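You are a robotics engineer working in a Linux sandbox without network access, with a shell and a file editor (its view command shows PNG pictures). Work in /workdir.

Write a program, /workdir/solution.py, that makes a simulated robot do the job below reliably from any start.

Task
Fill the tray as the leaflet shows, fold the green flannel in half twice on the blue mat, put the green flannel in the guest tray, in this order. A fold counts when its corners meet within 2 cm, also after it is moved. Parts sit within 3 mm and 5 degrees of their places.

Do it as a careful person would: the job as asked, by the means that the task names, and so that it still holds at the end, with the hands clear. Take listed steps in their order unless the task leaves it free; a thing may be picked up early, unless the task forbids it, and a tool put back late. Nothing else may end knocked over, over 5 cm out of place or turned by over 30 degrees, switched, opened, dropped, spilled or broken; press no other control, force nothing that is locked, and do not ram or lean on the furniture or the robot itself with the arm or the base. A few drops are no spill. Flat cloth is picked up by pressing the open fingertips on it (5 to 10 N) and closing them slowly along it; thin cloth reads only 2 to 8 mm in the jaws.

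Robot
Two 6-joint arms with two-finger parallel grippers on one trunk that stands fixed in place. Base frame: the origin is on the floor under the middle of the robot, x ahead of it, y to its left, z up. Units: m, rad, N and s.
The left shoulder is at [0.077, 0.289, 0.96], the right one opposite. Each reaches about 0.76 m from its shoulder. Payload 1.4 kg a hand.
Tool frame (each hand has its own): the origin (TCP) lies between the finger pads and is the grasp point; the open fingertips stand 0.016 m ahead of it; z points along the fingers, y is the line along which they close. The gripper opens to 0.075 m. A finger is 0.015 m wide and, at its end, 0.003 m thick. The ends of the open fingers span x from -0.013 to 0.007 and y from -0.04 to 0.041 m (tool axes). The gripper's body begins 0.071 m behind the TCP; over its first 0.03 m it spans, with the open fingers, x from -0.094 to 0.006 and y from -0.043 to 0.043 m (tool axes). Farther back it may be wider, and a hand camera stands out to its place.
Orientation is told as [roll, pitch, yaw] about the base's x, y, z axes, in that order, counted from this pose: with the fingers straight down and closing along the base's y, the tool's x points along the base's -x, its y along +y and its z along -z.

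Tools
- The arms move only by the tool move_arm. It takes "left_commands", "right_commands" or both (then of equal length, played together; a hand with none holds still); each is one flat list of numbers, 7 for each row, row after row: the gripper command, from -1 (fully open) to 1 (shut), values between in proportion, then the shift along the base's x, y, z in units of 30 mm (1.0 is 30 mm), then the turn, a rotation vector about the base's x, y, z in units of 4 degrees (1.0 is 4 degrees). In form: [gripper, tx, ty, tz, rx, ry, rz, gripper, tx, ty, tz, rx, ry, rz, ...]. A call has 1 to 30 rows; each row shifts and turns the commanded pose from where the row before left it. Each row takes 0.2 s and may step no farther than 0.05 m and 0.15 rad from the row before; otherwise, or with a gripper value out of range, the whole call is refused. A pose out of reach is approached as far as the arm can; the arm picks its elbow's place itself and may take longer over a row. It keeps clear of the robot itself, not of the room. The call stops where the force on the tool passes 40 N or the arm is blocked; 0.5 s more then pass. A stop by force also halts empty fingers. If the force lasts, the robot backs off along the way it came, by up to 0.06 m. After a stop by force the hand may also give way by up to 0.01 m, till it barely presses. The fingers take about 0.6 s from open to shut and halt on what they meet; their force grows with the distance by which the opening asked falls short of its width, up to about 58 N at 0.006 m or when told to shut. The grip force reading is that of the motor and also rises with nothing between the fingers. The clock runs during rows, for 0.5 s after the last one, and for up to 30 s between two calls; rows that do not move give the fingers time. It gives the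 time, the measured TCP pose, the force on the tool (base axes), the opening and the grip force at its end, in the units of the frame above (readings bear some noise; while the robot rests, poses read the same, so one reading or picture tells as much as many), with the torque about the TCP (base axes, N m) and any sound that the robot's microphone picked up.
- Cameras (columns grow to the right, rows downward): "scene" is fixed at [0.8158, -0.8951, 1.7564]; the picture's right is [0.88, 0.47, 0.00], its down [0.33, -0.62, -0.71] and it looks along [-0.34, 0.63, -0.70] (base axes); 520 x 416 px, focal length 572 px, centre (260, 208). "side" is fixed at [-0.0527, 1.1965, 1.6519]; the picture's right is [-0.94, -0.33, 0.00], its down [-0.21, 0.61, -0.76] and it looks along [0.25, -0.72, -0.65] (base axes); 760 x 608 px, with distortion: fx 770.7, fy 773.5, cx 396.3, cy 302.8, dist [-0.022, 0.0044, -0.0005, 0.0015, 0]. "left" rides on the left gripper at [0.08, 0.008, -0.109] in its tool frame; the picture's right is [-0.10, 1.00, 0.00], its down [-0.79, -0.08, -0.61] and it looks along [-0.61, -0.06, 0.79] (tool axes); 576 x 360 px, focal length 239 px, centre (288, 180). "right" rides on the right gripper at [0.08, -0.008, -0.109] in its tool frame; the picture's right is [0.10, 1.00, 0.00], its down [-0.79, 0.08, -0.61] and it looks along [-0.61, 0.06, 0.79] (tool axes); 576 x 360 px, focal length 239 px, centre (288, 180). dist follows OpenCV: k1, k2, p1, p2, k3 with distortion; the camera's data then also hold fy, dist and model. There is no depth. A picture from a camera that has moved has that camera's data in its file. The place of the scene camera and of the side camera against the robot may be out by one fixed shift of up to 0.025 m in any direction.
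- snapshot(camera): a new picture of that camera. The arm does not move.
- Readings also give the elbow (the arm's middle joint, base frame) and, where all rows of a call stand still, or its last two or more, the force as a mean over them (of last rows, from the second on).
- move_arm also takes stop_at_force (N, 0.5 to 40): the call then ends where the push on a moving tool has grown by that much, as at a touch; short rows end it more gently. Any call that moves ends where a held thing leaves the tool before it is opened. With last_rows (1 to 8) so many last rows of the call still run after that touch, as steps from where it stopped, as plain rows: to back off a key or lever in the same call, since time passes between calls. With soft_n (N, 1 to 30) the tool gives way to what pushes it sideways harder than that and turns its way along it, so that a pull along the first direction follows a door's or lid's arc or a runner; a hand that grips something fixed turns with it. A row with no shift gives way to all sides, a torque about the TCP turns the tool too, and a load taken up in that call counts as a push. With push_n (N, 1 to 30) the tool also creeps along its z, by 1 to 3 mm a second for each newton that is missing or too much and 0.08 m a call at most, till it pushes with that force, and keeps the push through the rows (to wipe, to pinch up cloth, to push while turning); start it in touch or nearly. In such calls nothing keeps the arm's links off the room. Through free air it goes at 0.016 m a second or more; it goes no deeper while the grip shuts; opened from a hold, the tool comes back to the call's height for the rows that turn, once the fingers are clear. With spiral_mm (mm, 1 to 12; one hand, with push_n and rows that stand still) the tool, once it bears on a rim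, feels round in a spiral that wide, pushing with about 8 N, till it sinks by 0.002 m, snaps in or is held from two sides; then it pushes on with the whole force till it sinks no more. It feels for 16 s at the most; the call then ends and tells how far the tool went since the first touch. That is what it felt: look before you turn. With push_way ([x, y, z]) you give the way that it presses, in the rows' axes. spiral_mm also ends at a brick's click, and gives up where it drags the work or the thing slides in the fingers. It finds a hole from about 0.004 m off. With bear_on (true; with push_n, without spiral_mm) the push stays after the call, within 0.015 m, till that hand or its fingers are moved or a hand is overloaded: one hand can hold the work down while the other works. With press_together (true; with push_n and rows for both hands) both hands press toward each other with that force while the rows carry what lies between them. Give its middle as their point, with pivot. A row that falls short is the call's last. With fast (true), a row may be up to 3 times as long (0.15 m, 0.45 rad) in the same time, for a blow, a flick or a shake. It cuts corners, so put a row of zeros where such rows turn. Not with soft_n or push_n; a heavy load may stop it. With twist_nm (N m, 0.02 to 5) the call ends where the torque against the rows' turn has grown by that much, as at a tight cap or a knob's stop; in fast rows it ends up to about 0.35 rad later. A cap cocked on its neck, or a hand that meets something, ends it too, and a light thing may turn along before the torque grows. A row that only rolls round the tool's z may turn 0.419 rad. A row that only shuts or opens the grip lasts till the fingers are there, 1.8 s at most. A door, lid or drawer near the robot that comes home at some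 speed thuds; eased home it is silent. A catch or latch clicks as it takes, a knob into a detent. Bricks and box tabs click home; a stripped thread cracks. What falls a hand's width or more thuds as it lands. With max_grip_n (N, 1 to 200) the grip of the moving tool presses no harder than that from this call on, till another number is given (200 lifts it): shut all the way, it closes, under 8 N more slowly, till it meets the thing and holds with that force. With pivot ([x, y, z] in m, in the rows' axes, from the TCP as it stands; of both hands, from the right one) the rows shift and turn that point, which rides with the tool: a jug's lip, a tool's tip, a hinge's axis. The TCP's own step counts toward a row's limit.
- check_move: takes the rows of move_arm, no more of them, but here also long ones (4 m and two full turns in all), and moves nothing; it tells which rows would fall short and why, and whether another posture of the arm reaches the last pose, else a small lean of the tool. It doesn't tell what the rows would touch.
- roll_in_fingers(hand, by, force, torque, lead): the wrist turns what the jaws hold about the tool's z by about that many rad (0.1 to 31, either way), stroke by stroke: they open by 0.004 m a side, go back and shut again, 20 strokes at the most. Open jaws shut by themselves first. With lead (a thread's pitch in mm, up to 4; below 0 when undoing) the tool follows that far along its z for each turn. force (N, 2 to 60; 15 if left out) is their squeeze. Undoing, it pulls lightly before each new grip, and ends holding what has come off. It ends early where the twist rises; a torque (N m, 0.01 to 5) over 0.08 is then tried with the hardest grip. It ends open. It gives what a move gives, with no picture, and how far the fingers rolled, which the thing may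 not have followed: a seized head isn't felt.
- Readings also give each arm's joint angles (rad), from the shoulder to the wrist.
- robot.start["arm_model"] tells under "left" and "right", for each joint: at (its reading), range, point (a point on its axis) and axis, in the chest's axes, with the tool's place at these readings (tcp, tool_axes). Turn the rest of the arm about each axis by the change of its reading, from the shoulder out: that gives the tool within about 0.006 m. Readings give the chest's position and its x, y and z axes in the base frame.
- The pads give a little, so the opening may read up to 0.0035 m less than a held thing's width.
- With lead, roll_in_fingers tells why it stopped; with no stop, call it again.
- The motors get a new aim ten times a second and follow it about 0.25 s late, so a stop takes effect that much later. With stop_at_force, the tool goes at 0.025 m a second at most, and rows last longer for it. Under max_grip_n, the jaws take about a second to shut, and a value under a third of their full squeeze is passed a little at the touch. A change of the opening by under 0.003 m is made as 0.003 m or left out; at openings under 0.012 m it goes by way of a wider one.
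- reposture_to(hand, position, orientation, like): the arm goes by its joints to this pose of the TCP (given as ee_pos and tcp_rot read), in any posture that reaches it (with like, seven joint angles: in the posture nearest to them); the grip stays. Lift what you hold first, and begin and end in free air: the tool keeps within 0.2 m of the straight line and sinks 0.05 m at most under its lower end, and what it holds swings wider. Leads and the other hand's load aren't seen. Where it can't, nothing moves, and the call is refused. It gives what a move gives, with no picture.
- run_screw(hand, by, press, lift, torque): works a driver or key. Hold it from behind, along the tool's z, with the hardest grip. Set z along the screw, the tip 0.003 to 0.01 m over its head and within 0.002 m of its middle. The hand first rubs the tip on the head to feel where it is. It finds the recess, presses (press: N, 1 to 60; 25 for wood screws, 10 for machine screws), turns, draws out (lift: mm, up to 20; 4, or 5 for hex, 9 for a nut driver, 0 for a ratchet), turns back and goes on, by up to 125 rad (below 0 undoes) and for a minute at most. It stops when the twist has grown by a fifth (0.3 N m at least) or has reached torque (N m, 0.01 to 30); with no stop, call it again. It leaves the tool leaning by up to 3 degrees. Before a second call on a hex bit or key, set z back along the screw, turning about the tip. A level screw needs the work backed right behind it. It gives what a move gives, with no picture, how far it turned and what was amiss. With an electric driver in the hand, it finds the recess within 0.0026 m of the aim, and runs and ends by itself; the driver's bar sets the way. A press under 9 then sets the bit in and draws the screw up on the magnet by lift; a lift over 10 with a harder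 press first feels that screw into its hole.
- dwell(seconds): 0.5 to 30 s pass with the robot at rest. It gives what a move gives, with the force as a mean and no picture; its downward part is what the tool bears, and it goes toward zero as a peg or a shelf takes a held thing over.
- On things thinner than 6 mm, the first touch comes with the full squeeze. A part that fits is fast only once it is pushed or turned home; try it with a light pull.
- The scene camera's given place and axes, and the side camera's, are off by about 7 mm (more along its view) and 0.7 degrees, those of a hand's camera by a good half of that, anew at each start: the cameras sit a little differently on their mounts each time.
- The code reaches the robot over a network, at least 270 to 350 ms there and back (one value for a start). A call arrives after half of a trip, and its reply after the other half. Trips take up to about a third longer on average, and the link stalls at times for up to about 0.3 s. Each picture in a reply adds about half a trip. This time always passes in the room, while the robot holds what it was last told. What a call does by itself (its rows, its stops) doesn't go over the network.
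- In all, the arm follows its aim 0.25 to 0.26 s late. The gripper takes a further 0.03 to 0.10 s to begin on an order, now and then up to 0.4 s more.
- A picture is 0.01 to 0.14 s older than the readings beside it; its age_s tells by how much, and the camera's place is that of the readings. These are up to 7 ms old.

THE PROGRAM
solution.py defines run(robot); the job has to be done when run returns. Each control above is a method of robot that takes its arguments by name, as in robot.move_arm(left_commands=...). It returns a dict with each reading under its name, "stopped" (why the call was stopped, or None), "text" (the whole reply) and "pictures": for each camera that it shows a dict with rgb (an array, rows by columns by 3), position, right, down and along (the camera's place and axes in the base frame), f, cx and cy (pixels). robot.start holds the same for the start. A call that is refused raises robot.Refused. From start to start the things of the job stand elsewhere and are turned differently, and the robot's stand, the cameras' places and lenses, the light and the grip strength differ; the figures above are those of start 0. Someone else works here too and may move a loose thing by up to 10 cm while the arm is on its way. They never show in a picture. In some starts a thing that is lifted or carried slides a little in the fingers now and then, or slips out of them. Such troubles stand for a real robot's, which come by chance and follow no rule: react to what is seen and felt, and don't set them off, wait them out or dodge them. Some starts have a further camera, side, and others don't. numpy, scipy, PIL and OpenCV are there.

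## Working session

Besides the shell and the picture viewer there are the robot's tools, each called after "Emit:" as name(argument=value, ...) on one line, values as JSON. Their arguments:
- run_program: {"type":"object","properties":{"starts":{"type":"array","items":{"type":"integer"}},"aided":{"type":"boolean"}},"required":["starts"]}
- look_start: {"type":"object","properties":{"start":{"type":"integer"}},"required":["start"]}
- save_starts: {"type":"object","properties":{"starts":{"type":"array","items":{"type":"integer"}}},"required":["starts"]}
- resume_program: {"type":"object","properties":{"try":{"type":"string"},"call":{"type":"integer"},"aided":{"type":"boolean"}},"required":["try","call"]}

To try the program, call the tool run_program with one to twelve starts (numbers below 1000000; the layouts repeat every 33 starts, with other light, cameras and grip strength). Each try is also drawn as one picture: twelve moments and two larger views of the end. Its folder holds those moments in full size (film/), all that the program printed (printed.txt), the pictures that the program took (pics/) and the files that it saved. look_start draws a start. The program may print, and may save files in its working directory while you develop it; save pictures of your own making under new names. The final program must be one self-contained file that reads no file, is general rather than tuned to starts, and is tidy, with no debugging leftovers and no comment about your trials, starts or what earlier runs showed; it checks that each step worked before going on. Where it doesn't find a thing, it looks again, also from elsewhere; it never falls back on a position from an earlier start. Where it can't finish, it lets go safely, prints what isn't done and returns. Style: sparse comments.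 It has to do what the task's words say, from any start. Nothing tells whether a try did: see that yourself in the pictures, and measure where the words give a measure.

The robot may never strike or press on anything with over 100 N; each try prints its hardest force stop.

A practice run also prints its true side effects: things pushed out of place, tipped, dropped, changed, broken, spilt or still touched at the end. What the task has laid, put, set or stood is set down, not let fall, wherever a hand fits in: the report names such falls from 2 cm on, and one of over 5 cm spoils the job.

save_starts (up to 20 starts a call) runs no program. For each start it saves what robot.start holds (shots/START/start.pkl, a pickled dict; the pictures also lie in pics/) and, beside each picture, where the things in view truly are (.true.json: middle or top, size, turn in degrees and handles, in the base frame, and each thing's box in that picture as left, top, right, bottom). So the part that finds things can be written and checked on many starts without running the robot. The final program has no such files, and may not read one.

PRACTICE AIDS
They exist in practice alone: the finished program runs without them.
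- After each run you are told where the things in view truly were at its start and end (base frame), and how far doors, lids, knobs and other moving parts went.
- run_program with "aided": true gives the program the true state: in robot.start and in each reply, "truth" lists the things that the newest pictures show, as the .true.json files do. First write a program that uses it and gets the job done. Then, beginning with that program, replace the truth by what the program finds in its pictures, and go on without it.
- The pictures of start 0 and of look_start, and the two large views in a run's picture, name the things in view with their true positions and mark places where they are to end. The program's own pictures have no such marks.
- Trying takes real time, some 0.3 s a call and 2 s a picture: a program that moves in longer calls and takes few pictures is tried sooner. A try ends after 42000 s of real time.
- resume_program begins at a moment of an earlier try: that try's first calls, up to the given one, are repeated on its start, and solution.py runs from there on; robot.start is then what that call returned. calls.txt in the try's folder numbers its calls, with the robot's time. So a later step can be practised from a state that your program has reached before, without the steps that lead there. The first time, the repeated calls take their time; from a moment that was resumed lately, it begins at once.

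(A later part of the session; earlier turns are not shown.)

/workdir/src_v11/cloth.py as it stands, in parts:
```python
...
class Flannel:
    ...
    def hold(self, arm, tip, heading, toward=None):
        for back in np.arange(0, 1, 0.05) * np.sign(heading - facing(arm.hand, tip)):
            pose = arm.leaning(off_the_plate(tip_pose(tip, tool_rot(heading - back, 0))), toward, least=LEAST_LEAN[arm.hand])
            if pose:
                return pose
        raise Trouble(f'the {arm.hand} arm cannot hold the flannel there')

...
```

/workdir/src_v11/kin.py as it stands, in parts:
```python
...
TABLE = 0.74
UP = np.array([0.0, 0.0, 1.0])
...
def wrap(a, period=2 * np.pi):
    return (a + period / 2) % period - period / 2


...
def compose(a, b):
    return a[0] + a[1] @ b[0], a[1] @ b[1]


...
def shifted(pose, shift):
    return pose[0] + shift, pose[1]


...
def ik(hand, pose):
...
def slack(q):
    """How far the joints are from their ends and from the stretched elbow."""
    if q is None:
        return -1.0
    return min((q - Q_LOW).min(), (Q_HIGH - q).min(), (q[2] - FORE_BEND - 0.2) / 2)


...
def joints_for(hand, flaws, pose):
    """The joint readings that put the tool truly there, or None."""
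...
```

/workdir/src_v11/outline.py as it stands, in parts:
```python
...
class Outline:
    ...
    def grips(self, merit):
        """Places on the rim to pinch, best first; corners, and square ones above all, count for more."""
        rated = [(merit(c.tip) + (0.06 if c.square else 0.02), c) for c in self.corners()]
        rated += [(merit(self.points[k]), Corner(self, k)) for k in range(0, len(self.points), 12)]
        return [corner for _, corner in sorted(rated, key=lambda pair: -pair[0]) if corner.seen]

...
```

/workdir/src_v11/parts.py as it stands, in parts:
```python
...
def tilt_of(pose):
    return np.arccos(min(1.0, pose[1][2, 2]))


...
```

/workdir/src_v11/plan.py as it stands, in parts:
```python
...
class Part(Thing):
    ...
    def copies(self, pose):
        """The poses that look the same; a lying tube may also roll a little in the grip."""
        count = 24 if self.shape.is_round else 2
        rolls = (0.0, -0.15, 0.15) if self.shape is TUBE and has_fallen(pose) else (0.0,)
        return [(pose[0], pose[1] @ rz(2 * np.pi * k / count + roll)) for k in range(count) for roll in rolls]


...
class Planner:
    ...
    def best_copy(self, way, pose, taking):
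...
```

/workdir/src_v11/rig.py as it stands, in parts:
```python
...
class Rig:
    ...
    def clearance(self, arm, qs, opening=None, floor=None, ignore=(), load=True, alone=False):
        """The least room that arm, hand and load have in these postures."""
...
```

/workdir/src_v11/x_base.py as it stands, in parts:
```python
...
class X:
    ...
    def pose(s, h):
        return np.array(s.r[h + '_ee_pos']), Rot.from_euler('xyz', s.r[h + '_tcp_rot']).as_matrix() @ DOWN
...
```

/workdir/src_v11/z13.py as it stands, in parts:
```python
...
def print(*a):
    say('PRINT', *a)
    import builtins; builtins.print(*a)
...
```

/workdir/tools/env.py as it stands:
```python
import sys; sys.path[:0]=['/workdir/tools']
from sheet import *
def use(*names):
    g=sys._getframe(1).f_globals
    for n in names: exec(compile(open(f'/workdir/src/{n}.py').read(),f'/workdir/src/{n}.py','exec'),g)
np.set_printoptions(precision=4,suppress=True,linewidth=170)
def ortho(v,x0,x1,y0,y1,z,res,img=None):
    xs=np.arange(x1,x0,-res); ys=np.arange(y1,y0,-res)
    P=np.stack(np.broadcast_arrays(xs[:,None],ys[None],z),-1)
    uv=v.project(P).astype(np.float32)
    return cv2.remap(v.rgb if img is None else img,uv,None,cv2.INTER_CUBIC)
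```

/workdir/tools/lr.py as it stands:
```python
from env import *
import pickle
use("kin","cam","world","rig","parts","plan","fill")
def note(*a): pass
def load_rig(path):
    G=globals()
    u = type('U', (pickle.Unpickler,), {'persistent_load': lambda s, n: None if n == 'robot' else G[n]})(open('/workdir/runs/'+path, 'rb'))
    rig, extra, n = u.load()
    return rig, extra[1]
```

```bash
cd /workdir/tools; cat > l1.py <<'EOF'
from lr import *
rig, parts = load_rig('052_start180/rig_445.pkl')
parts = parts if isinstance(parts, list) else parts.parts
lid = parts[-1]; print(lid.pose[0], rig.world.tray, tilt_of(lid.pose))
P = Planner(rig, lid)
for arm in rig.arms.values():
  for lean in np.arange(-6,12,2)/10:
    row=[]
    for k,c in enumerate(lid.copies((lid.pose[0], np.eye(3)))):
        tool = compose(c, lid.grips[0].hold(lean))
        if slack(ik(arm.hand, tool)) < -.15: continue
        qs = [arm.joints_for(shifted(tool, z * UP)) for z in (0, 0.007, 0.03, 0.06)]
        sl=[slack(q) for q in qs]
        if min(sl)<-.1: continue
        cl=[rig.clearance(arm,[q],lid.grips[0].wide,TABLE,(lid,lid.host),False) for q in qs]
        if min(cl)>-.012: row.append('%d:s%.2f/%.2f c%.0f/%.0f'%(np.degrees(wrap(k*np.pi/12)),min(sl[:3]),sl[3],cl[0]*1e3,min(cl[1:])*1e3))
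    if row: print(arm.hand, lean, ' '.join(row), 'seat %.2f'%P.best_copy((arm,lid.grips[0],lean), lid.seat, False)[0])
EOF
python l1.py 2>&1 | cut -c1-420
```

```text
[0.4361 0.0437 0.7562] [0.3554 0.0977 0.0003] 0.04469653541894395
left -0.6 90:s0.13/0.13 c-5/-3 -165:s-0.04/-0.04 c-5/-5 -150:s0.29/0.29 c-5/-5 -135:s0.46/0.45 c-5/-5 -120:s0.26/0.18 c-4/-4 seat 0.60
left -0.4 45:s0.26/0.18 c-12/-9 90:s0.10/0.10 c-3/-3 -165:s-0.06/-0.06 c-5/-4 -150:s0.24/0.24 c-5/-5 -135:s0.47/0.45 c-5/-5 -120:s0.33/0.29 c-4/-4 -104:s0.11/0.01 c-4/-4 seat 0.67
left -0.2 15:s0.08/-0.05 c-9/-8 29:s0.23/0.15 c-5/-5 45:s0.34/0.30 c-5/-5 59:s0.43/0.41 c-8/-5 75:s0.34/0.34 c-4/-5 90:s0.05/0.06 c-3/-3 -150:s0.18/0.18 c-5/-4 -135:s0.45/0.44 c-5/-4 -120:s0.38/0.35 c-4/-4 -104:s0.27/0.22 c-4/-4 -90:s0.15/0.05 c-3/-3 seat 0.73
left 0.0 0:s0.27/0.23 c-6/-6 15:s0.30/0.27 c-7/-7 29:s0.35/0.31 c-5/-4 45:s0.39/0.36 c-4/-4 59:s0.44/0.41 c-7/-4 75:s0.26/0.27 c-3/-3 90:s-0.01/-0.01 c-3/-3 -150:s0.11/0.11 c-5/-4 -135:s0.38/0.38 c-5/-3 -120:s0.41/0.38 c-4/-3 -104:s0.36/0.33 c-4/-3 -90:s0.32/0.28 c-3/-3 -75:s0.28/0.24 c-3/-3 -59:s0.25/0.21 c-7/-6 -45:s0.23/0.19 c-5/-4 -29:s0.23/0.18 c-4/-3 -15:s0.24/0.20 c-4/-3 seat 0.86
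left 0.2 0:s0.44/0.41 c-5/-4 15:s0.44/0.41 c-5/-4 29:s0.44/0.41 c-5/-4 45:s0.43/0.40 c-4/-4 59:s0.43/0.39 c-4/-4 75:s0.18/0.18 c-4/-4 90:s-0.08/-0.08 c-3/-3 -150:s0.03/0.03 c-5/-4 -135:s0.30/0.30 c-5/-4 -120:s0.43/0.40 c-4/-3 -104:s0.43/0.40 c-4/-3 -90:s0.44/0.41 c-3/-2 -75:s0.44/0.41 c-3/-2 -59:s0.45/0.41 c-4/-2 -45:s0.45/0.42 c-3/-2 -29:s0.45/0.42 c-4/-3 -15:s0.45/0.42 c-4/-3 seat 0.96
left 0.4 0:s0.58/0.56 c-4/-4 15:s0.55/0.52 c-5/-5 29:s0.51/0.48 c-5/-5 45:s0.46/0.43 c-5/-5 59:s0.36/0.34 c-4/-4 75:s0.09/0.09 c-4/-4 -150:s-0.07/-0.07 c-5/-5 -135:s0.20/0.20 c-4/-4 -120:s0.43/0.40 c-4/-4 -104:s0.49/0.46 c-4/-3 -90:s0.53/0.50 c-3/-3 -75:s0.57/0.54 c-3/-2 -59:s0.59/0.57 c-3/-2 -45:s0.61/0.58 c-3/-3 -29:s0.61/0.59 c-4/-3 -15:s0.60/0.58 c-4/-4 seat 0.96
left 0.6 0:s0.70/0.68 c-5/-5 15:s0.64/0.62 c-5/-5 29:s0.57/0.54 c-5/-5 45:s0.47/0.44 c-5/-5 59:s0.26/0.24 c-4/-4 75:s-0.03/-0.03 c-4/-4 -135:s0.09/0.09 c-5/-5 -120:s0.40/0.39 c-9/-5 -90:s0.61/0.59 c-3/-3 -75:s0.68/0.65 c-3/-2 -59:s0.72/0.70 c-3/-2 -45:s0.75/0.72 c-3/-3 -29:s0.75/0.73 c-4/-4 -15:s0.73/0.71 c-4/-4 seat 0.90
left 0.8 0:s0.80/0.78 c-5/-5 15:s0.72/0.70 c-5/-5 29:s0.61/0.59 c-5/-5 45:s0.47/0.45 c-5/-5 59:s0.12/0.09 c-4/-4 -135:s-0.05/-0.10 c-5/-5 -90:s0.68/0.66 c-3/-3 -75:s0.77/0.75 c-3/-3 -59:s0.83/0.81 c-3/-3 -45:s0.86/0.84 c-3/-3 -29:s0.86/0.85 c-4/-4 -15:s0.85/0.83 c-4/-4 seat 0.84
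left 1.0 0:s0.84/0.87 c-5/-5 15:s0.67/0.67 c-9/-9 29:s0.55/0.55 c-7/-5 45:s0.35/0.35 c-5/-5 -59:s0.77/0.80 c-5/-5 -45:s0.70/0.72 c-3/-3 -29:s0.68/0.71 c-4/-4 -15:s0.73/0.76 c-4/-4 seat 0.78
right -0.6 135:s0.03/-0.04 c-3/-3 150:s0.35/0.33 c-4/-3 165:s0.14/0.14 c-4/-4 -75:s0.21/0.21 c-3/-3 seat 0.59
right -0.4 135:s0.12/0.08 c-3/-3 150:s0.34/0.32 c-4/-3 165:s0.11/0.11 c-4/-3 -75:s0.18/0.18 c-3/-3 -59:s0.30/0.27 c-10/-8 seat 0.64
right -0.2 135:s0.17/0.12 c-3/-3 150:s0.31/0.28 c-3/-3 165:s0.07/0.06 c-4/-3 -75:s0.14/0.14 c-3/-3 -59:s0.28/0.24 c-9/-9 -45:s0.11/0.01 c-5/-4 seat 0.69
right 0.0 119:s0.10/-0.01 c-2/-2 135:s0.19/0.14 c-3/-3 150:s0.26/0.22 c-3/-3 165:s0.01/0.01 c-4/-4 -75:s0.08/0.08 c-3/-3 -59:s0.24/0.19 c-7/-6 -45:s0.16/0.10 c-5/-4 seat 0.74
right 0.2 0:s0.20/0.15 c-4/-4 15:s0.21/0.16 c-5/-4 29:s0.21/0.16 c-5/-4 45:s0.21/0.16 c-4/-4 59:s0.21/0.17 c-4/-4 75:s0.21/0.16 c-4/-4 90:s0.21/0.16 c-3/-3 104:s0.20/0.15 c-3/-3 119:s0.20/0.14 c-2/-2 135:s0.19/0.13 c-3/-3 150:s0.18/0.12 c-4/-4 165:s-0.07/-0.07 c-4/-4 -75:s0.01/0.01 c-3/-2 -59:s0.17/0.11 c-4/-2 -45:s0.18/0.12 c-3/-2 -29:s0.18/0.13 c-4/-2 -15:s0.19/0.14 c-4/-3 seat 0.58
right 0.4 0:s0.38/0.35 c-4/-4 15:s0.42/0.39 c-4/-4 29:s0.44/0.41 c-5/-5 45:s0.45/0.42 c-5/-5 59:s0.44/0.41 c-4/-4 75:s0.42/0.39 c-4/-4 90:s0.38/0.35 c-3/-3 104:s0.33/0.29 c-3/-3 119:s0.26/0.21 c-2/-2 135:s0.16/0.10 c-3/-3 -45:s0.17/0.11 c-3/-2 -29:s0.26/0.22 c-4/-3 -15:s0.33/0.29 c-4/-4 seat 0.97
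right 0.6 0:s0.51/0.49 c-4/-4 15:s0.57/0.55 c-5/-5 29:s0.60/0.58 c-5/-5 45:s0.61/0.59 c-5/-5 59:s0.60/0.58 c-4/-4 75:s0.57/0.54 c-4/-4 90:s0.51/0.48 c-3/-3 104:s0.42/0.39 c-3/-3 119:s0.30/0.26 c-3/-2 -45:s0.14/0.08 c-3/-3 -29:s0.31/0.28 c-4/-3 -15:s0.43/0.40 c-4/-4 seat 0.91
right 0.8 0:s0.62/0.60 c-5/-5 15:s0.69/0.67 c-5/-5 29:s0.73/0.71 c-5/-5 45:s0.74/0.73 c-5/-5 59:s0.73/0.71 c-4/-4 75:s0.68/0.67 c-4/-4 90:s0.61/0.59 c-3/-3 104:s0.49/0.47 c-4/-3 119:s0.31/0.28 c-10/-8 -29:s0.34/0.31 c-4/-4 -15:s0.50/0.48 c-4/-4 seat 0.85
right 1.0 0:s0.70/0.69 c-5/-5 29:s0.83/0.82 c-5/-5 45:s0.82/0.84 c-5/-5 59:s0.83/0.82 c-4/-4 75:s0.78/0.77 c-4/-4 90:s0.69/0.68 c-3/-3 104:s0.54/0.53 c-4/-3 119:s0.31/0.29 c-10/-10 -29:s0.35/0.33 c-4/-4 -15:s0.57/0.55 c-4/-4 seat 0.79
```

```bash
cd /workdir; cat src/fill.py
```

```text
# ---------------------------------------------------------------- filling the tray

ABOVE_PARTS = TABLE + 0.085
# Where to look for parts: the hand, the place relative to the tray, the hand's spin.
LOOKOUTS = (('right', (-0.14, -0.19), 0), ('right', (-0.15, -0.33), 0), ('right', (-0.02, -0.23), 0), ('right', (0.06, -0.2), 1),
            ('right', (0.06, -0.25), -1), ('right', (0.21, -0.2), 0))
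ELSEWHERE = (('right', (-0.16, -0.27), 1), ('right', (-0.16, -0.27), -1), ('right', (0.02, -0.34), 0), ('right', (0.2, -0.32), 0),
             ('right', (0.1, -0.12), 0), ('right', (-0.08, -0.05), 0), ('left', (-0.1, -0.05), 0), ('left', (0.08, -0.05), 0),
             ('left', (0.2, 0.06), 0), ('left', (-0.05, 0.18), 0))


class Filler:
    def __init__(self, rig):
        self.rig = rig
        self.tray = Fixtures(rig.world)
        self.parts = kit(self.tray)

    # ---- finding

    def screens(self, part):
        return [self.tray] + [thing for thing in self.rig.things if thing is not part]

    def set_down(self, part, pose):
        on_tray = floor_at(pose[0][:2], self.rig.world.tray) > TABLE
        part.put(pose, self.tray if on_tray else None)
        if part not in self.rig.things:
            self.rig.things.append(part)

    def accept(self, part, fit):
        self.set_down(part, fit.pose)
        part.yaw_doubt = np.hypot(np.sqrt(fit.spread[5, 5]), 0.005)

    def forget(self, part):
        part.base, part.seated = None, False
        self.rig.things = [thing for thing in self.rig.things if thing is not part]

    def refit(self, part, views, shift=0.003, least=FOUND):
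        """Follow a resting part over a short way; None if it is out of sight."""
        fit = Fit(part.shape, part.pose, views, resting_doubt(part.shape, part.pose, shift, part.yaw_doubt), self.screens(part))
        note('refit', self, part, fit)
        if fit.merit > least:
            self.accept(part, fit)
        return bool(fit.merit > least) if fit.seen > 0.4 or fit.merit > least else None

    def examine(self, target, first=None, count=2):
        """Close views of a place from several sides."""
        rig, views = self.rig, []
        for arm in sorted(rig.arms.values(), key=lambda arm: (arm is not first, norm(target - arm_base(arm.hand)))):
            for side in (1, -1):
                for swerve, distance in itertools.product((0.8, 0.55, 0.3, 0.1), (0.19, 0.23, 0.28, 0.34)):
                    with contextlib.suppress(Trouble):
                        views.append(rig.inspect(arm, target, distance, (0.1, 0.85), (side * swerve,)))
                        break
            rig.park(arm)
            if len(views) >= count:
                break
        return views

    def find_tray(self):
        """Look anew where the tray stands, in case it has been pushed."""
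        rig, world = self.rig, self.rig.world
        arm, before = rig.arms['right'], world.tray.copy()
        world.tray_may_move(0.005)
        view = rig.inspect(arm, carry(self.tray.pose, at((0.02, 0), 0.02)), 0.34)
        note('tray', self, self.parts[0], str(view.tray_met), world.tray - before)
        if (view.tray_met or 0) < 0.3:
            world.tray_may_move(0.004, scan_table(view, False, before[:2], (0.12, 0.12))[0])
            if (rig.look(arm).tray_met or 0) < 0.3:
                world.tray_may_move(0.004, before)

    def survey(self, lookouts=LOOKOUTS):
        """Find the parts that are not yet in their places."""
        rig, views = self.rig, []
        for hand, places in itertools.groupby(lookouts, key=lambda lookout: lookout[0]):
            for _, offset, spin in places:
                with contextlib.suppress(Trouble):
                    views.append(rig.inspect(rig.arms[hand], carry(self.tray.pose, at(offset, 0.02)), 0.31, spin=spin))
            rig.park(rig.arms[hand])
        loose = sorted((part for part in self.parts if not part.seated), key=lambda part: part.shape in (POT, TUBE, LID))
        for part in loose:
            if part in rig.things and self.refit(part, views) is False:
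                self.forget(part)
        for search in (self.glance_for, self.search_for):
            for part in loose:
                if part not in rig.things:
                    search(part, views, self.free_spots(0.12 if lookouts is LOOKOUTS else 0.27))

    def free_spots(self, leftmost):
        rig = self.rig
        xy = rig.world.tray[:2] + np.mgrid[-0.27:0.33:0.003, -0.42:leftmost:0.003].reshape(2, -1).T
        spots = np.c_[xy, floor_at(xy, rig.world.tray)]
        rooms = [thing.distance(spots + 0.005 * UP) - 0.005 for thing in rig.things] + [leaflet_distance(spots, rig.world.tray) + 0.02]
        return spots[np.min(rooms, 0) > 0]

    def glance_for(self, part, views, spots):
        fit = first_sure(standing_fits(part.shape, views, spots, self.screens(part)))
        note('found', self, part, fit)
        if fit.merit > SURE:
            self.accept(part, fit)

    def search_for(self, part, views, spots):
        """Look for a part in any attitude, and take a closer look at what seems to be it."""
        shape, screens = part.shape, self.screens(part)
        seats = [shifted(part.seat, rise * UP) for rise in (0, 0.007)] if part.host is self.tray or part.host.seated else []
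        for closer in range(3):
            by_seat = (Fit(shape, seat, views, free_doubt(shape, seat, 0.005, 0.2), screens, (9, 7, 5, 4, 3, 3)) for seat in seats)
            fit = first_sure(itertools.chain(standing_fits(shape, views, spots, screens), by_seat, fallen_fits(shape, views, spots, screens)))
            if fit.merit < SURE:
                others = (shifted(fit.pose, rise * UP) for rise in (0, -0.012, 0.012))
                fit = first_sure(itertools.chain([fit], (Fit(shape, p, views, free_doubt(shape, p, 0.008, 0.2), screens, (9, 7, 5, 4, 3, 3)) for p in others)))
            note('searched', self, part, fit)
            if closer and fit.merit > FOUND:
                return self.accept(part, fit)
            if closer == 2 or fit.merit < 0.08:
                return None
            views = views + self.examine(carry(fit.pose, shape.middle))

    # ---- moving

    def steer(self, arm, offset, goal, gain=0.8):
        """Move the aim by what a frame on the tool misses of its goal, never far from the hand; gives what it misses then."""
        miss = gap(goal, compose(arm.pose, offset))
        step = np.where(np.abs(miss) > [0.004, 0.004, 0.004, 0.03, 0.03, 0.03], 1.0, gain) * miss
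        aim = compose(nudged(compose(arm.aimed(), offset), step), invert(offset))
        lead = aim[0] - arm.pose[0]
        aim = shifted(aim, np.clip(lead, [-0.014, -0.014, -0.022], [0.014, 0.014, 0.03]) - lead)
        if not self.rig.line(arm, aim, pace=0.012, rest=1):
            raise Trouble(f'the {arm.hand} hand was stopped')
        return gap(goal, compose(arm.pose, offset))

    def aloft(self, arm, tool, least, opening=None):
        """The lowest pose over this one from which the hand can travel."""
        best = (-1.0, None)
        for rise in np.arange(least, least + 0.16, 0.015):
            pose = arm.leaning(shifted(tool, rise * UP), most=0.3, margin=0.02)
            if pose:
                room = self.rig.clearance(arm, [arm.joints_for(pose)], opening)
                best = max(best, (room, pose), key=lambda pair: pair[0])
                if room > 0.018:
                    break
        if best[1] is None:
            raise Trouble(f'the {arm.hand} arm has no room to rise')
        return best[1]

    def rise(self, arm, least=0.02):
        tool = arm.pose
        self.rig.line(arm, shifted(tool, least * UP), self.aloft(arm, tool, least + 0.01), pace=0.018)

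    def close_in(self, part, move):
        """Bring the open fingers down around the part, watching it all the way."""
        rig, arm = self.rig, move.arm
        twin, offset = compose(invert(part.pose), move.start), invert(move.hold)
        closing = move.start[1] @ move.hold[1][:, 1]
        upward = unit(UP - closing * closing[2])

        def goal(rise):
            return shifted(compose(part.pose, twin), rise * upward)

        rig.travel(arm, self.aloft(arm, compose(move.start, move.hold), 0.05, move.grip.wide), move.grip.wide)
        view = rig.look(arm)
        moved = [other for other in self.parts if other in rig.things and not other.seated and self.refit(other, [view], 0.002, FOLLOWED) is False]
        if moved and part.alarms < 2:
            part.alarms += 1
            raise Trouble(f'the {moved[0].name} has been moved')
        over = part.top - carry(move.start, move.grip.point)[2] + 0.02
        rig.line(arm, compose(goal(over + 0.012), move.hold), pace=0.02)
        for rises in ((over,), (over / 2, 0.006)):
            for rise in rises:
                self.steer(arm, offset, goal(rise))
            if self.refit(part, [rig.look(arm)], 0.0011, FOLLOWED) is False:
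                raise Trouble(f'the {part.name} has been moved')
        for _ in range(7):
            miss = self.steer(arm, offset, goal(0))
            note('close in', self, part, miss)
            if norm(miss[:2]) < 0.0013 and abs(miss[2]) < 0.0012:
                break
        if norm(miss[:3]) > 0.005:
            raise Trouble(f'the fingers do not get around the {part.name}')
        return compose(part.pose, twin)

    def take(self, part, move):
        rig, arm, shape = self.rig, move.arm, part.shape
        move.start = start = self.close_in(part, move)
        rig.jaws(arm, 0, max_grip_n=part.squeeze)
        rig.send({arm.hand: [arm.aim] * 2})
        note('shut', self, part, arm.opening - move.grip.width)
        if not max(move.grip.width - 0.007, 0.0003) < arm.opening < move.grip.width + 0.004:
            raise Trouble(f'the {part.name} is not in the fingers')
        view = rig.look(arm)
        pad, closing = carry(start, move.grip.point), arm.pose[1][:, 1]
        spin = rz(gap(arm.pose, compose(start, move.hold))[5] * (has_fallen(start) or not shape.is_round))
        guess = pad + closing * (closing @ (arm.pose[0] - pad)) + spin @ (start[0] - pad), spin @ start[1]
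        fit = Fit(shape, guess, [view], resting_doubt(shape, guess, 0.0006, 0.015), self.screens(part), (4, 3, 2, 2))
        note('gripped', self, part, fit)
        part.put(fit.pose if fit.merit > FOLLOWED else guess, arm)
        rig.lowest = TABLE
        self.note_load(part, arm)
        self.rise(arm, 0.02 + part.sunk * (norm(start[0] - part.seat[0]) < 0.02 if part.host is self.tray else 0))
        self.watch_hold(part, move)

    def note_load(self, part, arm):
        outline = carry(part.local, np.vstack([part.shape.points[::5], part.shape.points[::5] * [1, 1, 0.5]]))
        arm.load = np.c_[outline, np.zeros(len(outline))]

    def holds(self, move):
        return move.arm.grip > 0.99 and move.arm.opening > min(move.grip.width / 10, 0.002)

    def watch_hold(self, part, move):
        """See how the part sits in the fingers: as before, swivelled, or slid."""
        arm, shape = move.arm, part.shape
        if not self.holds(move):
            raise Trouble(f'the {part.name} has slipped out of the fingers')
        view, screens = self.rig.look(arm), self.screens(part)
        if view.tray_met is not None and view.tray_met < 0.15:
            self.rig.world.tray_may_move(0.012)
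            view = self.rig.look(arm)
        pad, closing = carry(arm.pose, PAD * UP), arm.pose[1][:, 1]
        level, sag = unit(cross(closing, UP)), 0.04 if move.grip.width < 0.006 else 0.008

        def fitted(guess, slide, pivot, rock):
            twists = [np.r_[way, 0, 0, 0] for way in (slide * UP, 0.4 * slide * level, 0.0003 * closing)]
            twists += [np.r_[cross(way, guess[0] - pad), way] for way in (pivot * closing, rock * level, 0.006 * UP)]
            return Fit(shape, guess, [view], np.transpose(twists) @ twists, screens, (9, 6, 4, 3, 2, 2)[3 * (pivot < 0.01):])

        fits = [fitted(part.pose, *doubts) for doubts in ((0.0003, 0.006, 0.006), (0.0004, 0.06, sag), (0.005, 0.08, sag))]
        if max(fit.met for fit in fits) < 0.35:
            swung = [(pad + turn(a * closing) @ (part.pose[0] - pad), turn(a * closing) @ part.pose[1]) for a in np.arange(-0.6, 0.61, 0.05)]
            slides = np.array([a * level - b * UP for a in np.arange(-0.008, 0.0081, 0.001) for b in np.arange(0, 0.03, 0.001)])
            fits.append(fitted(best_of(shape, [view], swung, slides, screens)[0], 0.002, 0.03, sag))
        fit = fits[np.argmax([fit.met - handicap for fit, handicap in zip(fits, (0, 0.1, 0.2, 0.3))])]
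        note('held', self, part, fit, fits)
        if fit.merit > FOLLOWED:
            part.put(fit.pose, arm)
            self.note_load(part, arm)

    def lower(self, part, move):
        """Bring the held part down into its place; true if it got there. Fingers stay above the rim of a pot or dish."""
        rig, arm = self.rig, move.arm
        twin, sunk = compose(invert(part.seat), move.goal) if move.seats else None, part.sunk * move.seats

        def goal(rise, aside=0):
            return shifted(compose(part.seat, twin) if move.seats else move.goal, rise * UP + aside)

        def to(rise, aside=0):
            return self.steer(arm, part.local, goal(rise, aside))

        def settle(rises, aside=0):
            for rise in rises:
                miss = to(rise, aside)
                note('over', self, part, rise, miss)
                if rise <= rises[-1] + 0.001 and norm(miss[:2]) < 0.0006 and abs(miss[2]) < 0.003:
                    break

        rig.travel(arm, self.aloft(arm, compose(goal(0), invert(part.local)), sunk + 0.035), pace=0.025)
        self.watch_hold(part, move)
        closing = arm.pose[1][:, 1]
        for along, across_ in ((0, 0), (1, 0), (-1, 0), (0, 1), (0, -1)):
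            aside = 0.002 * (along * cross(closing, UP) + across_ * closing)
            rig.line(arm, compose(goal(sunk + 0.028), invert(part.local)), pace=0.018)
            for rise in (0.02, 0.013):
                to(sunk + rise)
            self.watch_hold(part, move)
            fingers = moved_balls(compose(goal(0), invert(part.local)), hand_balls(arm.hand, JAW))
            short = max(0.0, goal(sunk)[0][2] - fingers[:, 2].min() + 0.0025) * (move.seats and part.host is not self.tray)
            settle(sunk + np.array([0.008, 0.005, 0.003, 0.002, 0.002, 0.002]), aside)
            for rise in np.r_[np.arange(sunk - 0.003, short + 0.002, -0.006), [short] * 4]:
                miss = to(rise, aside)
                lag = (arm.pose[0] - arm.aimed()[0])[2]
                note('in', self, part, rise, miss, lag)
                if lag > 0.017 or rise == short and miss[2] > -0.0007:
                    break
            if short and lag < 0.017:
                settle([short] * 6)
            if rise - miss[2] < max(short + 0.003, sunk - 0.005) or not move.seats:
                return True
            rig.line(arm, shifted(arm.pose, (sunk + 0.015) * UP), pace=0.018)
        return False

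    def release(self, part, move):
        rig, arm = self.rig, move.arm
        note('letting go', self, part, gap(part.pose, move.goal))
        lag = (arm.pose[0] - arm.aimed()[0])[2]
        if lag > 0.01:
            rig.line(arm, shifted(arm.aimed(), (lag - 0.007) * UP))
        rig.jaws(arm, arm.opening + move.grip.play + 0.001, 3)
        rig.send({arm.hand: [arm.aim] * 2})
        arm.load = np.zeros((0, 4))
        self.set_down(part, move.rest)
        part.yaw_doubt += 0.03
        rig.world.tray_may_move(0.0007)
        rig.lowest = ABOVE_PARTS
        self.rise(arm, max(part.top - arm.pose[0][2] + 0.025, 0.02))

    def check(self, part, views):
        """See whether the part sits in its place."""
        shape, screens = part.shape, self.screens(part)
        seat = min(part.copies(part.seat), key=lambda pose: norm(gap(pose, part.pose)))
        free = Fit(shape, seat, views, free_doubt(shape, seat, 0.004, 0.12), screens, (9, 6, 4, 3, 2, 2))
        upright = nudged(seat, gap(free.pose, seat) * [1, 1, 0, 0, 0, 1])
        home = max((Fit(shape, pose, views, resting_doubt(shape, pose, 0.002, 0.2), screens) for pose in (seat, upright)), key=lambda fit: fit.met)
        fit = free if free.met > home.met + 0.1 else home
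        off = gap(fit.pose, seat)
        note('check', self, part, fit, off, [home, free])
        if fit.merit < FOLLOWED:
            self.forget(part)
            return
        self.accept(part, fit)
        leeway = (3 if shape is CANDLE else 1) * (1 + 0.15 * max(part.placings - 1, 0))
        errors = norm(off[:2]) / (0.002 if shape is SOAP else 0.003), off[2] / 0.0028, tilt_of(fit.pose) / 0.06, off[5] / 0.05 * (not shape.is_round)
        part.seated = np.abs(errors).max() < leeway
        if part.seated:
            self.set_down(part, between(seat, nudged(seat, gap(home.pose, seat) * [1, 1, 0, 0, 0, 1]), 0.5))

    def put_back(self, part, move):
        """After a mishap: set down what is still held, and get the hand out of the way."""
        rig, arm = self.rig, move.arm
        if part.base is arm and self.holds(move):
            move.goal, move.rest, move.seats = move.start, move.start, False
            with contextlib.suppress(Trouble):
                self.lower(part, move)
                self.release(part, move)
        if part.base is arm and self.holds(move):
            below = carry(part.pose, part.shape.points)
            drop = (below[:, 2] - floor_at(below[:, :2], rig.world.tray)).min()
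            rig.line(arm, shifted(arm.pose, -drop * UP), pace=0.01, stop_at_force=12)
        if arm.grip > 0.99:
            rig.jaws(arm, min(arm.opening + 0.014, JAW), 3)
        if part.base is arm:
            self.forget(part)
        arm.load, rig.lowest = np.zeros((0, 4)), ABOVE_PARTS
        self.rise(arm)
        rig.park(arm)

    def shift(self, part, move):
        """Carry out one lift; true if it went as planned."""
        try:
            self.take(part, move)
            if not self.lower(part, move):
                raise Trouble(f'the {part.name} does not go in')
            self.release(part, move)
        except Trouble as trouble:
            note('trouble', self, part, trouble)
            self.put_back(part, move)
            self.find_tray()
            self.survey()
            return False
        part.placings += move.seats
        if not move.seats:
            self.rig.park(move.arm)
        return True

    def seat(self, part):
        """Get one part into its place, whatever has become of it on the way."""
        rig, wary, arm = self.rig, True, None
        for _ in range(14):
            for lookouts in (LOOKOUTS, ELSEWHERE, LOOKOUTS + ELSEWHERE):
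                if part not in rig.things:
                    self.survey(lookouts)
            if part not in rig.things:
                return
            middle, count = carry(part.pose, part.shape.middle), 3 if part.shape is TUBE else 2
            if norm(part.pose[0] - part.seat[0]) < 0.012:
                self.check(part, self.examine(middle, arm, count))
            elif not part.shape.is_round:
                part.yaw_doubt = 0.1
                if self.refit(part, self.examine(middle, None, count)) is False:
                    self.forget(part)
            if part.seated:
                return
            if part not in rig.things:
                continue
            fallen = has_fallen(part.pose)
            move = Planner(rig, part).first_move(wary)
            note('plan', self, part, move)
            if move is None:
                if not self.make_room(part):
                    return
            elif self.shift(part, move):
                wary, arm = fallen or move.seats, move.arm
            else:
                wary = True

    def make_room(self, part):
        """Take the nearest loose neighbour to the bay."""
        loose = [thing for thing in self.rig.things if thing is not part and not thing.seated and thing.base is None]
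        for other in sorted(loose, key=lambda thing: norm(thing.pose[0] - part.pose[0]))[:3]:
            move = Planner(self.rig, other).to_stop(other.pose)
            if move and norm(other.pose[0] - part.pose[0]) < 0.15:
                self.shift(other, move)
                return True
        return False

    def review(self):
        """Look once more at all that has been seated and is not covered."""
        views = [view for y in (0.04, -0.04) for view in self.examine(carry(self.tray.pose, at((0.11, y), 0.05)))]
        for part in self.parts:
            if part.seated and part.shape not in (CANDLE, POT, DISH):
                fit = Fit(part.shape, part.pose, views, resting_doubt(part.shape, part.pose, 0.002, 0.05), self.screens(part))
                note('review', self, part, fit, gap(fit.pose, part.seat))
                if fit.seen > 0.4 and (fit.merit < FOLLOWED or norm(gap(fit.pose, part.pose)[:2]) > 0.003):
                    part.seated = False

    def fill(self):
        """Seat the parts in the leaflet's order; of its first four, those behind the tray go first."""
        self.rig.lowest, self.rig.heap = ABOVE_PARTS, 0.05
        for part in self.parts:
            if isinstance(part.base, Arm):
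                self.forget(part)
        self.survey()
        behind = [part for part in self.parts[:4] if part in self.rig.things and carry(invert(self.tray.pose), part.pose[0])[1] > -0.14]
        for round_ in range(2):
            if round_:
                self.review()
            for part in behind + [part for part in self.parts if part not in behind]:
                if not part.seated:
                    note('next', self, part)
                    self.seat(part)
                if not round_ and not part.seated and (part not in self.rig.things or norm(part.pose[0] - part.seat[0]) > 0.012):
                    raise Trouble(f'the {part.name} could not be put in its place')
```

```bash
cd /workdir; sed -n 120,354p src/parts.py; head -24 runs/052_start180/say.txt | cut -c1-150
```

```text
        return flat_pose(self.world.tray)

    def hides(self, points, eye):
        def at_height(z):
            return points + np.clip((z - points[:, 2:]) / np.maximum(eye[2] - points[:, 2:], 1e-3), 0, 1) * (eye - points)

        by_plate = np.any([box_distance(at_height(z), *PLATE) < 0.006 for z in (0.845, 0.895)], 0)
        return by_plate | (tray_distance(at_height(TABLE + TRAY_HIGH - 0.001), self.world.tray) < -0.0005)


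class Thing:
    """A shape somewhere: in the room, or riding on the tray or in a hand."""

    def __init__(self, name, shape):
        self.name, self.shape = name, shape
        self.base = self.local = None

    def put(self, pose, base=None):
        self.base, self.local = base, compose(invert(base.pose), pose) if base else pose

    @property
    def pose(self):
        return compose(self.base.pose, self.local) if self.base else self.local

    def solids(self):
        return [carry(self.pose, piece.points[::2]) for piece in self.shape.pieces]

    def distance(self, points):
        local = carry(invert(self.pose), points)
        return np.min([piece.distance(local) for piece in self.shape.pieces], 0)

    def hides(self, points, eye):
        back = invert(self.pose)
        points, eye = carry(back, points), carry(back, eye)
        if norm(cross(self.shape.middle - eye, unit(points - eye))).min(initial=1) > np.hypot(self.shape.radius, self.shape.height / 2):
            return np.zeros(len(points), bool)
        return self.shape.hides(points, eye)


class Sight:
    """What one view shows of a shape at about a pose."""

    def __init__(self, view, shape, pose, screens):
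        self.view, self.shape = view, shape
        points, normals, pieces = shape.contour(view, compose(invert(pose), view.pose))
        self.full = len(points)
        shown = self.shown(carry(pose, points), screens)
        self.points, self.normals, self.pieces = points[shown], normals[shown], pieces[shown]

    def shown(self, points, screens):
        view = self.view
        shown = view.sees(view.project(points), 4) & (view.local(points)[:, 2] > 0.03)
        for screen in screens:
            shown &= ~screen.hides(points, view.pose[0])
        return shown

    def find(self, pose, reach):
        """The likeliest edge across each point."""
        view, uv, rows = self.view, self.view.project(carry(pose, self.points)), np.arange(len(self.points))
        profiles, offsets = across(view.colour, uv, self.normals, reach + 2)
        level = ndimage.gaussian_filter1d(profiles, 6, axis=1)
        rise = rises(profiles) / norm(level)[..., None]
        strength = np.sqrt(np.maximum(9 * (rise ** 2).sum(-1) - 8 * (rise * unit(level)).sum(-1) ** 2, 0))
        hues = sample(view.hues, uv[:, None] + offsets[:, None] * self.normals[:, None])
        own = np.ones_like(strength)
        for k, piece in enumerate(self.shape.pieces):
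            own[self.pieces == k] = likeness_in_shade(hues[self.pieces == k], piece.colour, self.shape.labelled and k == 0)
        fitting = 0.15 + np.roll(own, 9, 1) * (1 - 0.5 * np.roll(own, -9, 1))
        crests = (strength == ndimage.maximum_filter1d(strength, 5, axis=1)) & (np.abs(offsets) <= reach) & (strength > 0.025)
        merit = crests * np.sqrt(np.minimum(strength, 0.25)) * fitting * np.exp(-(offsets / reach) ** 2)
        i = np.clip(merit.argmax(1), 1, len(offsets) - 2)
        a, b, c = (strength[rows, i + k] for k in (-1, 0, 1))
        self.found = uv + self.normals * (offsets[i] + 0.2 + 0.125 * np.clip((a - c) / np.minimum(a - 2 * b + c, -1e-9), -1, 1))[:, None]
        self.trust = crests[rows, i] * np.minimum(b / 0.08, 1) * np.minimum(2 * fitting[rows, i], 1)

    def misfit(self, pose):
        points = carry(pose, self.points)
        pull = self.view.pull(points, self.normals)
        return ((self.found - self.view.project(points)) * self.normals).sum(1), np.c_[pull, cross(points - pose[0], pull)]


class Fit:
    """A shape's pose, drawn from a guess to the edges in the views; the doubt is the spread of its twist."""

    def __init__(self, shape, guess, views, doubt, screens=(), reaches=(6, 4, 3, 2, 2)):
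        info, twist, self.pose = np.linalg.inv(doubt), np.zeros(6), guess
        self.met, self.colour, self.seen, self.sights = 0.0, 0.0, 0.0, []
        for reach in reaches:
            sights = [s for s in (Sight(view, shape, self.pose, screens) for view in views) if len(s.points) > max(10, 0.2 * s.full)]
            if not sights:
                return
            for sight in sights:
                sight.find(self.pose, reach)
            trust = np.concatenate([sight.trust for sight in sights])
            for scale in (reach / 2, reach / 3, reach / 4):
                miss, J = map(np.concatenate, zip(*(sight.misfit(self.pose) for sight in sights)))
                weight = trust * edge_weights(miss, scale)
                twist = twist + np.linalg.solve(J.T * weight @ J + info, J.T @ (weight * miss) - info @ twist)
                self.pose = nudged(guess, twist)
        self.sights, self.spread = sights, np.linalg.inv(J.T * weight @ J + info)
        self.seen = sum(len(sight.points) / sight.full for sight in sights)
        self.met = np.mean(trust * np.exp(-(miss / 1.0) ** 2))
        shades = []
        for sight, piece in itertools.product(sights, shape.pieces):
            core = carry(self.pose, piece.core)
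            hues = sample(sight.view.hues, sight.view.project(core))[sight.shown(core, screens)]
            shades += [np.max([likeness_in_shade(hues, p.colour, shape.labelled and piece is shape.pieces[0]) for p in shape.pieces], 0)]
        self.colour = np.concatenate(shades + [[0]]).mean()

    @property
    def merit(self):
        return self.met * self.colour * min(1.0, 0.5 + self.seen)


def tilt_of(pose):
    return np.arccos(min(1.0, pose[1][2, 2]))


def resting_doubt(shape, pose, shift, yaw):
    return np.diag([shift, shift, 0.001, 0.003, 0.003, 1e-4 if shape.is_round and tilt_of(pose) < 0.05 else yaw]) ** 2


def free_doubt(shape, pose, shift, swing):
    """The doubt of a part that may be shifted, and swung about its middle, in any way."""
    axes = pose[1].T * [[swing], [swing], [1e-4 if shape.is_round else swing]]
    twists = np.vstack([np.eye(3, 6) * shift, np.c_[cross(axes, -pose[1] @ shape.middle), axes]])
    return twists.T @ twists


def likeness_map(view, colour):
    if colour not in view.maps:
        view.maps[colour] = likeness(view.hues, colour).astype(np.float32)
    return view.maps[colour]


def grain_of(view):
    """For each pixel the direction of its edge as a doubled angle, short where there is none."""
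    if 'grain' not in view.maps:
        logs = np.log(view.colour)
        g = slopes(np.dstack([logs.mean(2), 2 * (logs - logs.mean(2, keepdims=True))]), 0.8)
        gx, gy = g[..., :4], g[..., 4:]
        tensor = cv2.GaussianBlur(np.dstack([(gx * gx - gy * gy).sum(2), 2 * (gx * gy).sum(2), (gx * gx + gy * gy).sum(2)]), (0, 0), 0.7)
        view.maps['grain'] = tensor[..., :2] / (tensor[..., 2:] + np.float32(0.02 ** 2))
    return view.maps['grain']


def along_grain(view, uv, normals):
    nx, ny = np.moveaxis(normals, -1, 0)
    return (sample(grain_of(view), uv) * np.stack([nx * nx - ny * ny, 2 * nx * ny], -1)).sum(-1)


def likely_spots(shape, views, spots, screens):
    """The spots where the views best show the shape's colours and rims, the likeliest first."""
    total, count = np.zeros(len(spots)), np.zeros(len(spots))
    around = ring(1000 * shape.height, 1000 * shape.radius + 6)[::5]
    for view in views:
        maps = {piece.colour: likeness_map(view, piece.colour) for piece in shape.pieces}
        middles = spots + shape.middle
        shown = view.sees(view.project(middles), 6) & (view.local(middles)[:, 2] > 0.05)
        for screen in screens:
            shown[shown] = ~screen.hides(middles[shown], view.pose[0])
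        count[shown] += 1
        shown &= np.max([sample(cv2.dilate(m, np.ones((7, 7))), view.project(middles)) for m in maps.values()], 0) > 0.3
        if not shown.any():
            continue

        def pixels(points):
            return view.project(spots[shown, None] + points)

        total[shown] += np.mean([sample(maps[p.colour], pixels(p.core[::3] * [0.7, 0.7, 1])).mean(1) for p in shape.pieces], 0)
        total[shown] -= 0.4 * sample(maps[shape.pieces[-1].colour], pixels(around)).mean(1)
        for rim in shape.rims[:shape.is_round]:
            uv = pixels(rim[::2])
            total[shown] += 2 * along_grain(view, uv, unit(np.roll(uv, 1, 1) - np.roll(uv, -1, 1))[..., ::-1] * [1, -1]).mean(1)
    score = total / (count + 0.7)
    for _ in range(4):
        best = spots[score.argmax()]
        yield best
        score[norm(spots - best) < 0.015] = -1


def best_of(shape, views, poses, shifts, screens):
    """These poses, each shifted so that its contour runs best along the views' edges, the best first."""
    scores = np.zeros((len(poses), len(shifts)))
    for score, pose in zip(scores, poses):
        count = 10
        for sight in (Sight(view, shape, pose, screens) for view in views):
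            if len(sight.points) > 10:
                every = max(2, len(sight.points) // 50)
                normals = sight.normals[::every]
                uv = sight.view.project(carry(pose, sight.points[::every]) + shifts[:, None])
                score += along_grain(sight.view, uv, normals).sum(1)
                for k, piece in enumerate(shape.pieces):
                    own = sight.pieces[::every] == k
                    if own.any():
                        score += 0.5 * sample(likeness_map(sight.view, piece.colour), uv[:, own] - 3 * normals[own]).sum(1)
                count += uv.shape[1]
        score /= count
    return [shifted(poses[k], shifts[scores[k].argmax()]) for k in np.argsort(-scores.max(1))]


def square_of(reach, step):
    return np.array([(x, y, 0) for x, y in itertools.product(np.arange(-reach, reach + 1e-6, step), repeat=2)])


def resting(shape, spot, R):
    """The pose with this attitude whose middle is over the spot and whose lowest point is level with it."""
    return at(spot[:2] - (R @ shape.middle)[:2], spot[2] - (shape.points @ R[2]).min()), R


def standing_fits(shape, views, spots, screens):
    for spot in likely_spots(shape, views, spots, screens):
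        yaws = (0.0,) if shape.is_round else np.arange(15) * np.pi / 15
        guess = best_of(shape, views, [(spot, rz(yaw)) for yaw in yaws], square_of(0.012, 0.0015), screens)[0]
        yield Fit(shape, guess, views, resting_doubt(shape, guess, 0.003, 0.15), screens, (4, 3, 3, 3))


def fallen_fits(shape, views, spots, screens):
    lump = Shape([Piece(shape.pieces[0].colour, (4, 8), (22, 8))])
    tilts, rolls = np.radians([20, 50, 75, 90, 100, 130]), (0.0, np.pi / 2)[:2 - shape.is_round]
    attitudes = [rz(yaw) @ ry(tilt) @ rz(roll) for yaw in np.arange(30) * np.pi / 15 for tilt in tilts for roll in rolls]
    for spot in likely_spots(lump, views, spots, screens):
        near = sorted(views, key=lambda view: norm(view.pose[0] - spot) + (not view.sees(view.project(spot + 0.015 * UP), 20)))[:3]
        for guess in best_of(shape, near, [resting(shape, spot, R) for R in attitudes], square_of(0.008 + shape.height / 3, 0.002), screens)[:4]:
            yield Fit(shape, guess, views, free_doubt(shape, guess, 0.004, 0.15), screens, (6, 5, 4, 3, 3))


def first_sure(fits):
    """The first fit that leaves no doubt, or else the best."""
    best = None
    for fit in fits:
        best = fit if best is None or fit.merit > best.merit else best
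        if best.merit > SURE:
            break
    return best
[28 56s] world [0.3532 0.1019 0.0017] [0.3774 0.5275 0.0022] [0.355 0.1   0.74 ]
[41 82s] found green bottle m0.59 c0.83 s4.8 err(-2,1,0)
[41 82s] found orange bottle m0.65 c0.89 s4.9 err(-3,1,0)
[41 82s] found pink bottle m0.61 c0.92 s3.6 err(-3,2,0)
[41 82s] found dish m0.49 c0.93 s4.1 err(-2,1,-1)-0
[41 82s] found candle m0.53 c0.84 s4.6 err(-2,1,-1)
[41 82s] found soap m0.75 c0.96 s1.3 err(-3,2,-0)-2
[41 82s] found toothpaste m0.46 c0.96 s4.5 err(-2,1,0)-8
[41 82s] found pot m0.63 c0.99 s4.1 err(-3,1,0)
[41 82s] found lid m0.51 c0.78 s3.3 err(-3,1,0)
[41 82s] searched green bottle m0.60 c0.83 s4.8 err(-2,1,0)
[46 125s] searched green bottle m0.50 c0.85 s6.9 err(1,2,-3)
[46 125s] searched dish m0.49 c0.94 s4.0 err(-2,1,-1)1 tilt0/10
[51 169s] searched dish m0.43 c0.92 s6.1 err(1,-0,-2)-0 tilt0/3
[51 169s] searched candle m0.60 c0.95 s3.7 err(-2,2,-1)
[56 202s] searched candle m0.54 c0.96 s5.8 err(-0,0,-1)
[56 202s] searched toothpaste m0.58 c0.97 s0.4 err(-364,332,13)27 tilt0/131
[61 246s] searched toothpaste m0.55 c0.96 s5.3 err(-2,2,2)-1
[61 246s] searched lid m0.51 c0.77 s3.4 err(-2,2,-0) tilt0/2
[66 291s] searched lid m0.44 c0.68 s4.3 err(-2,3,-0) tilt0/1
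[71 321s] searched lid m0.50 c0.87 s2.3 err(215,176,17) tilt0/3
[71 321s] next green bottle
[71 321s] plan green bottle left grip0 lean0.4 merit0.97 seat
[73 342s] refit green bottle m0.35 c0.80 s1.0 err(0,1,-3)
```

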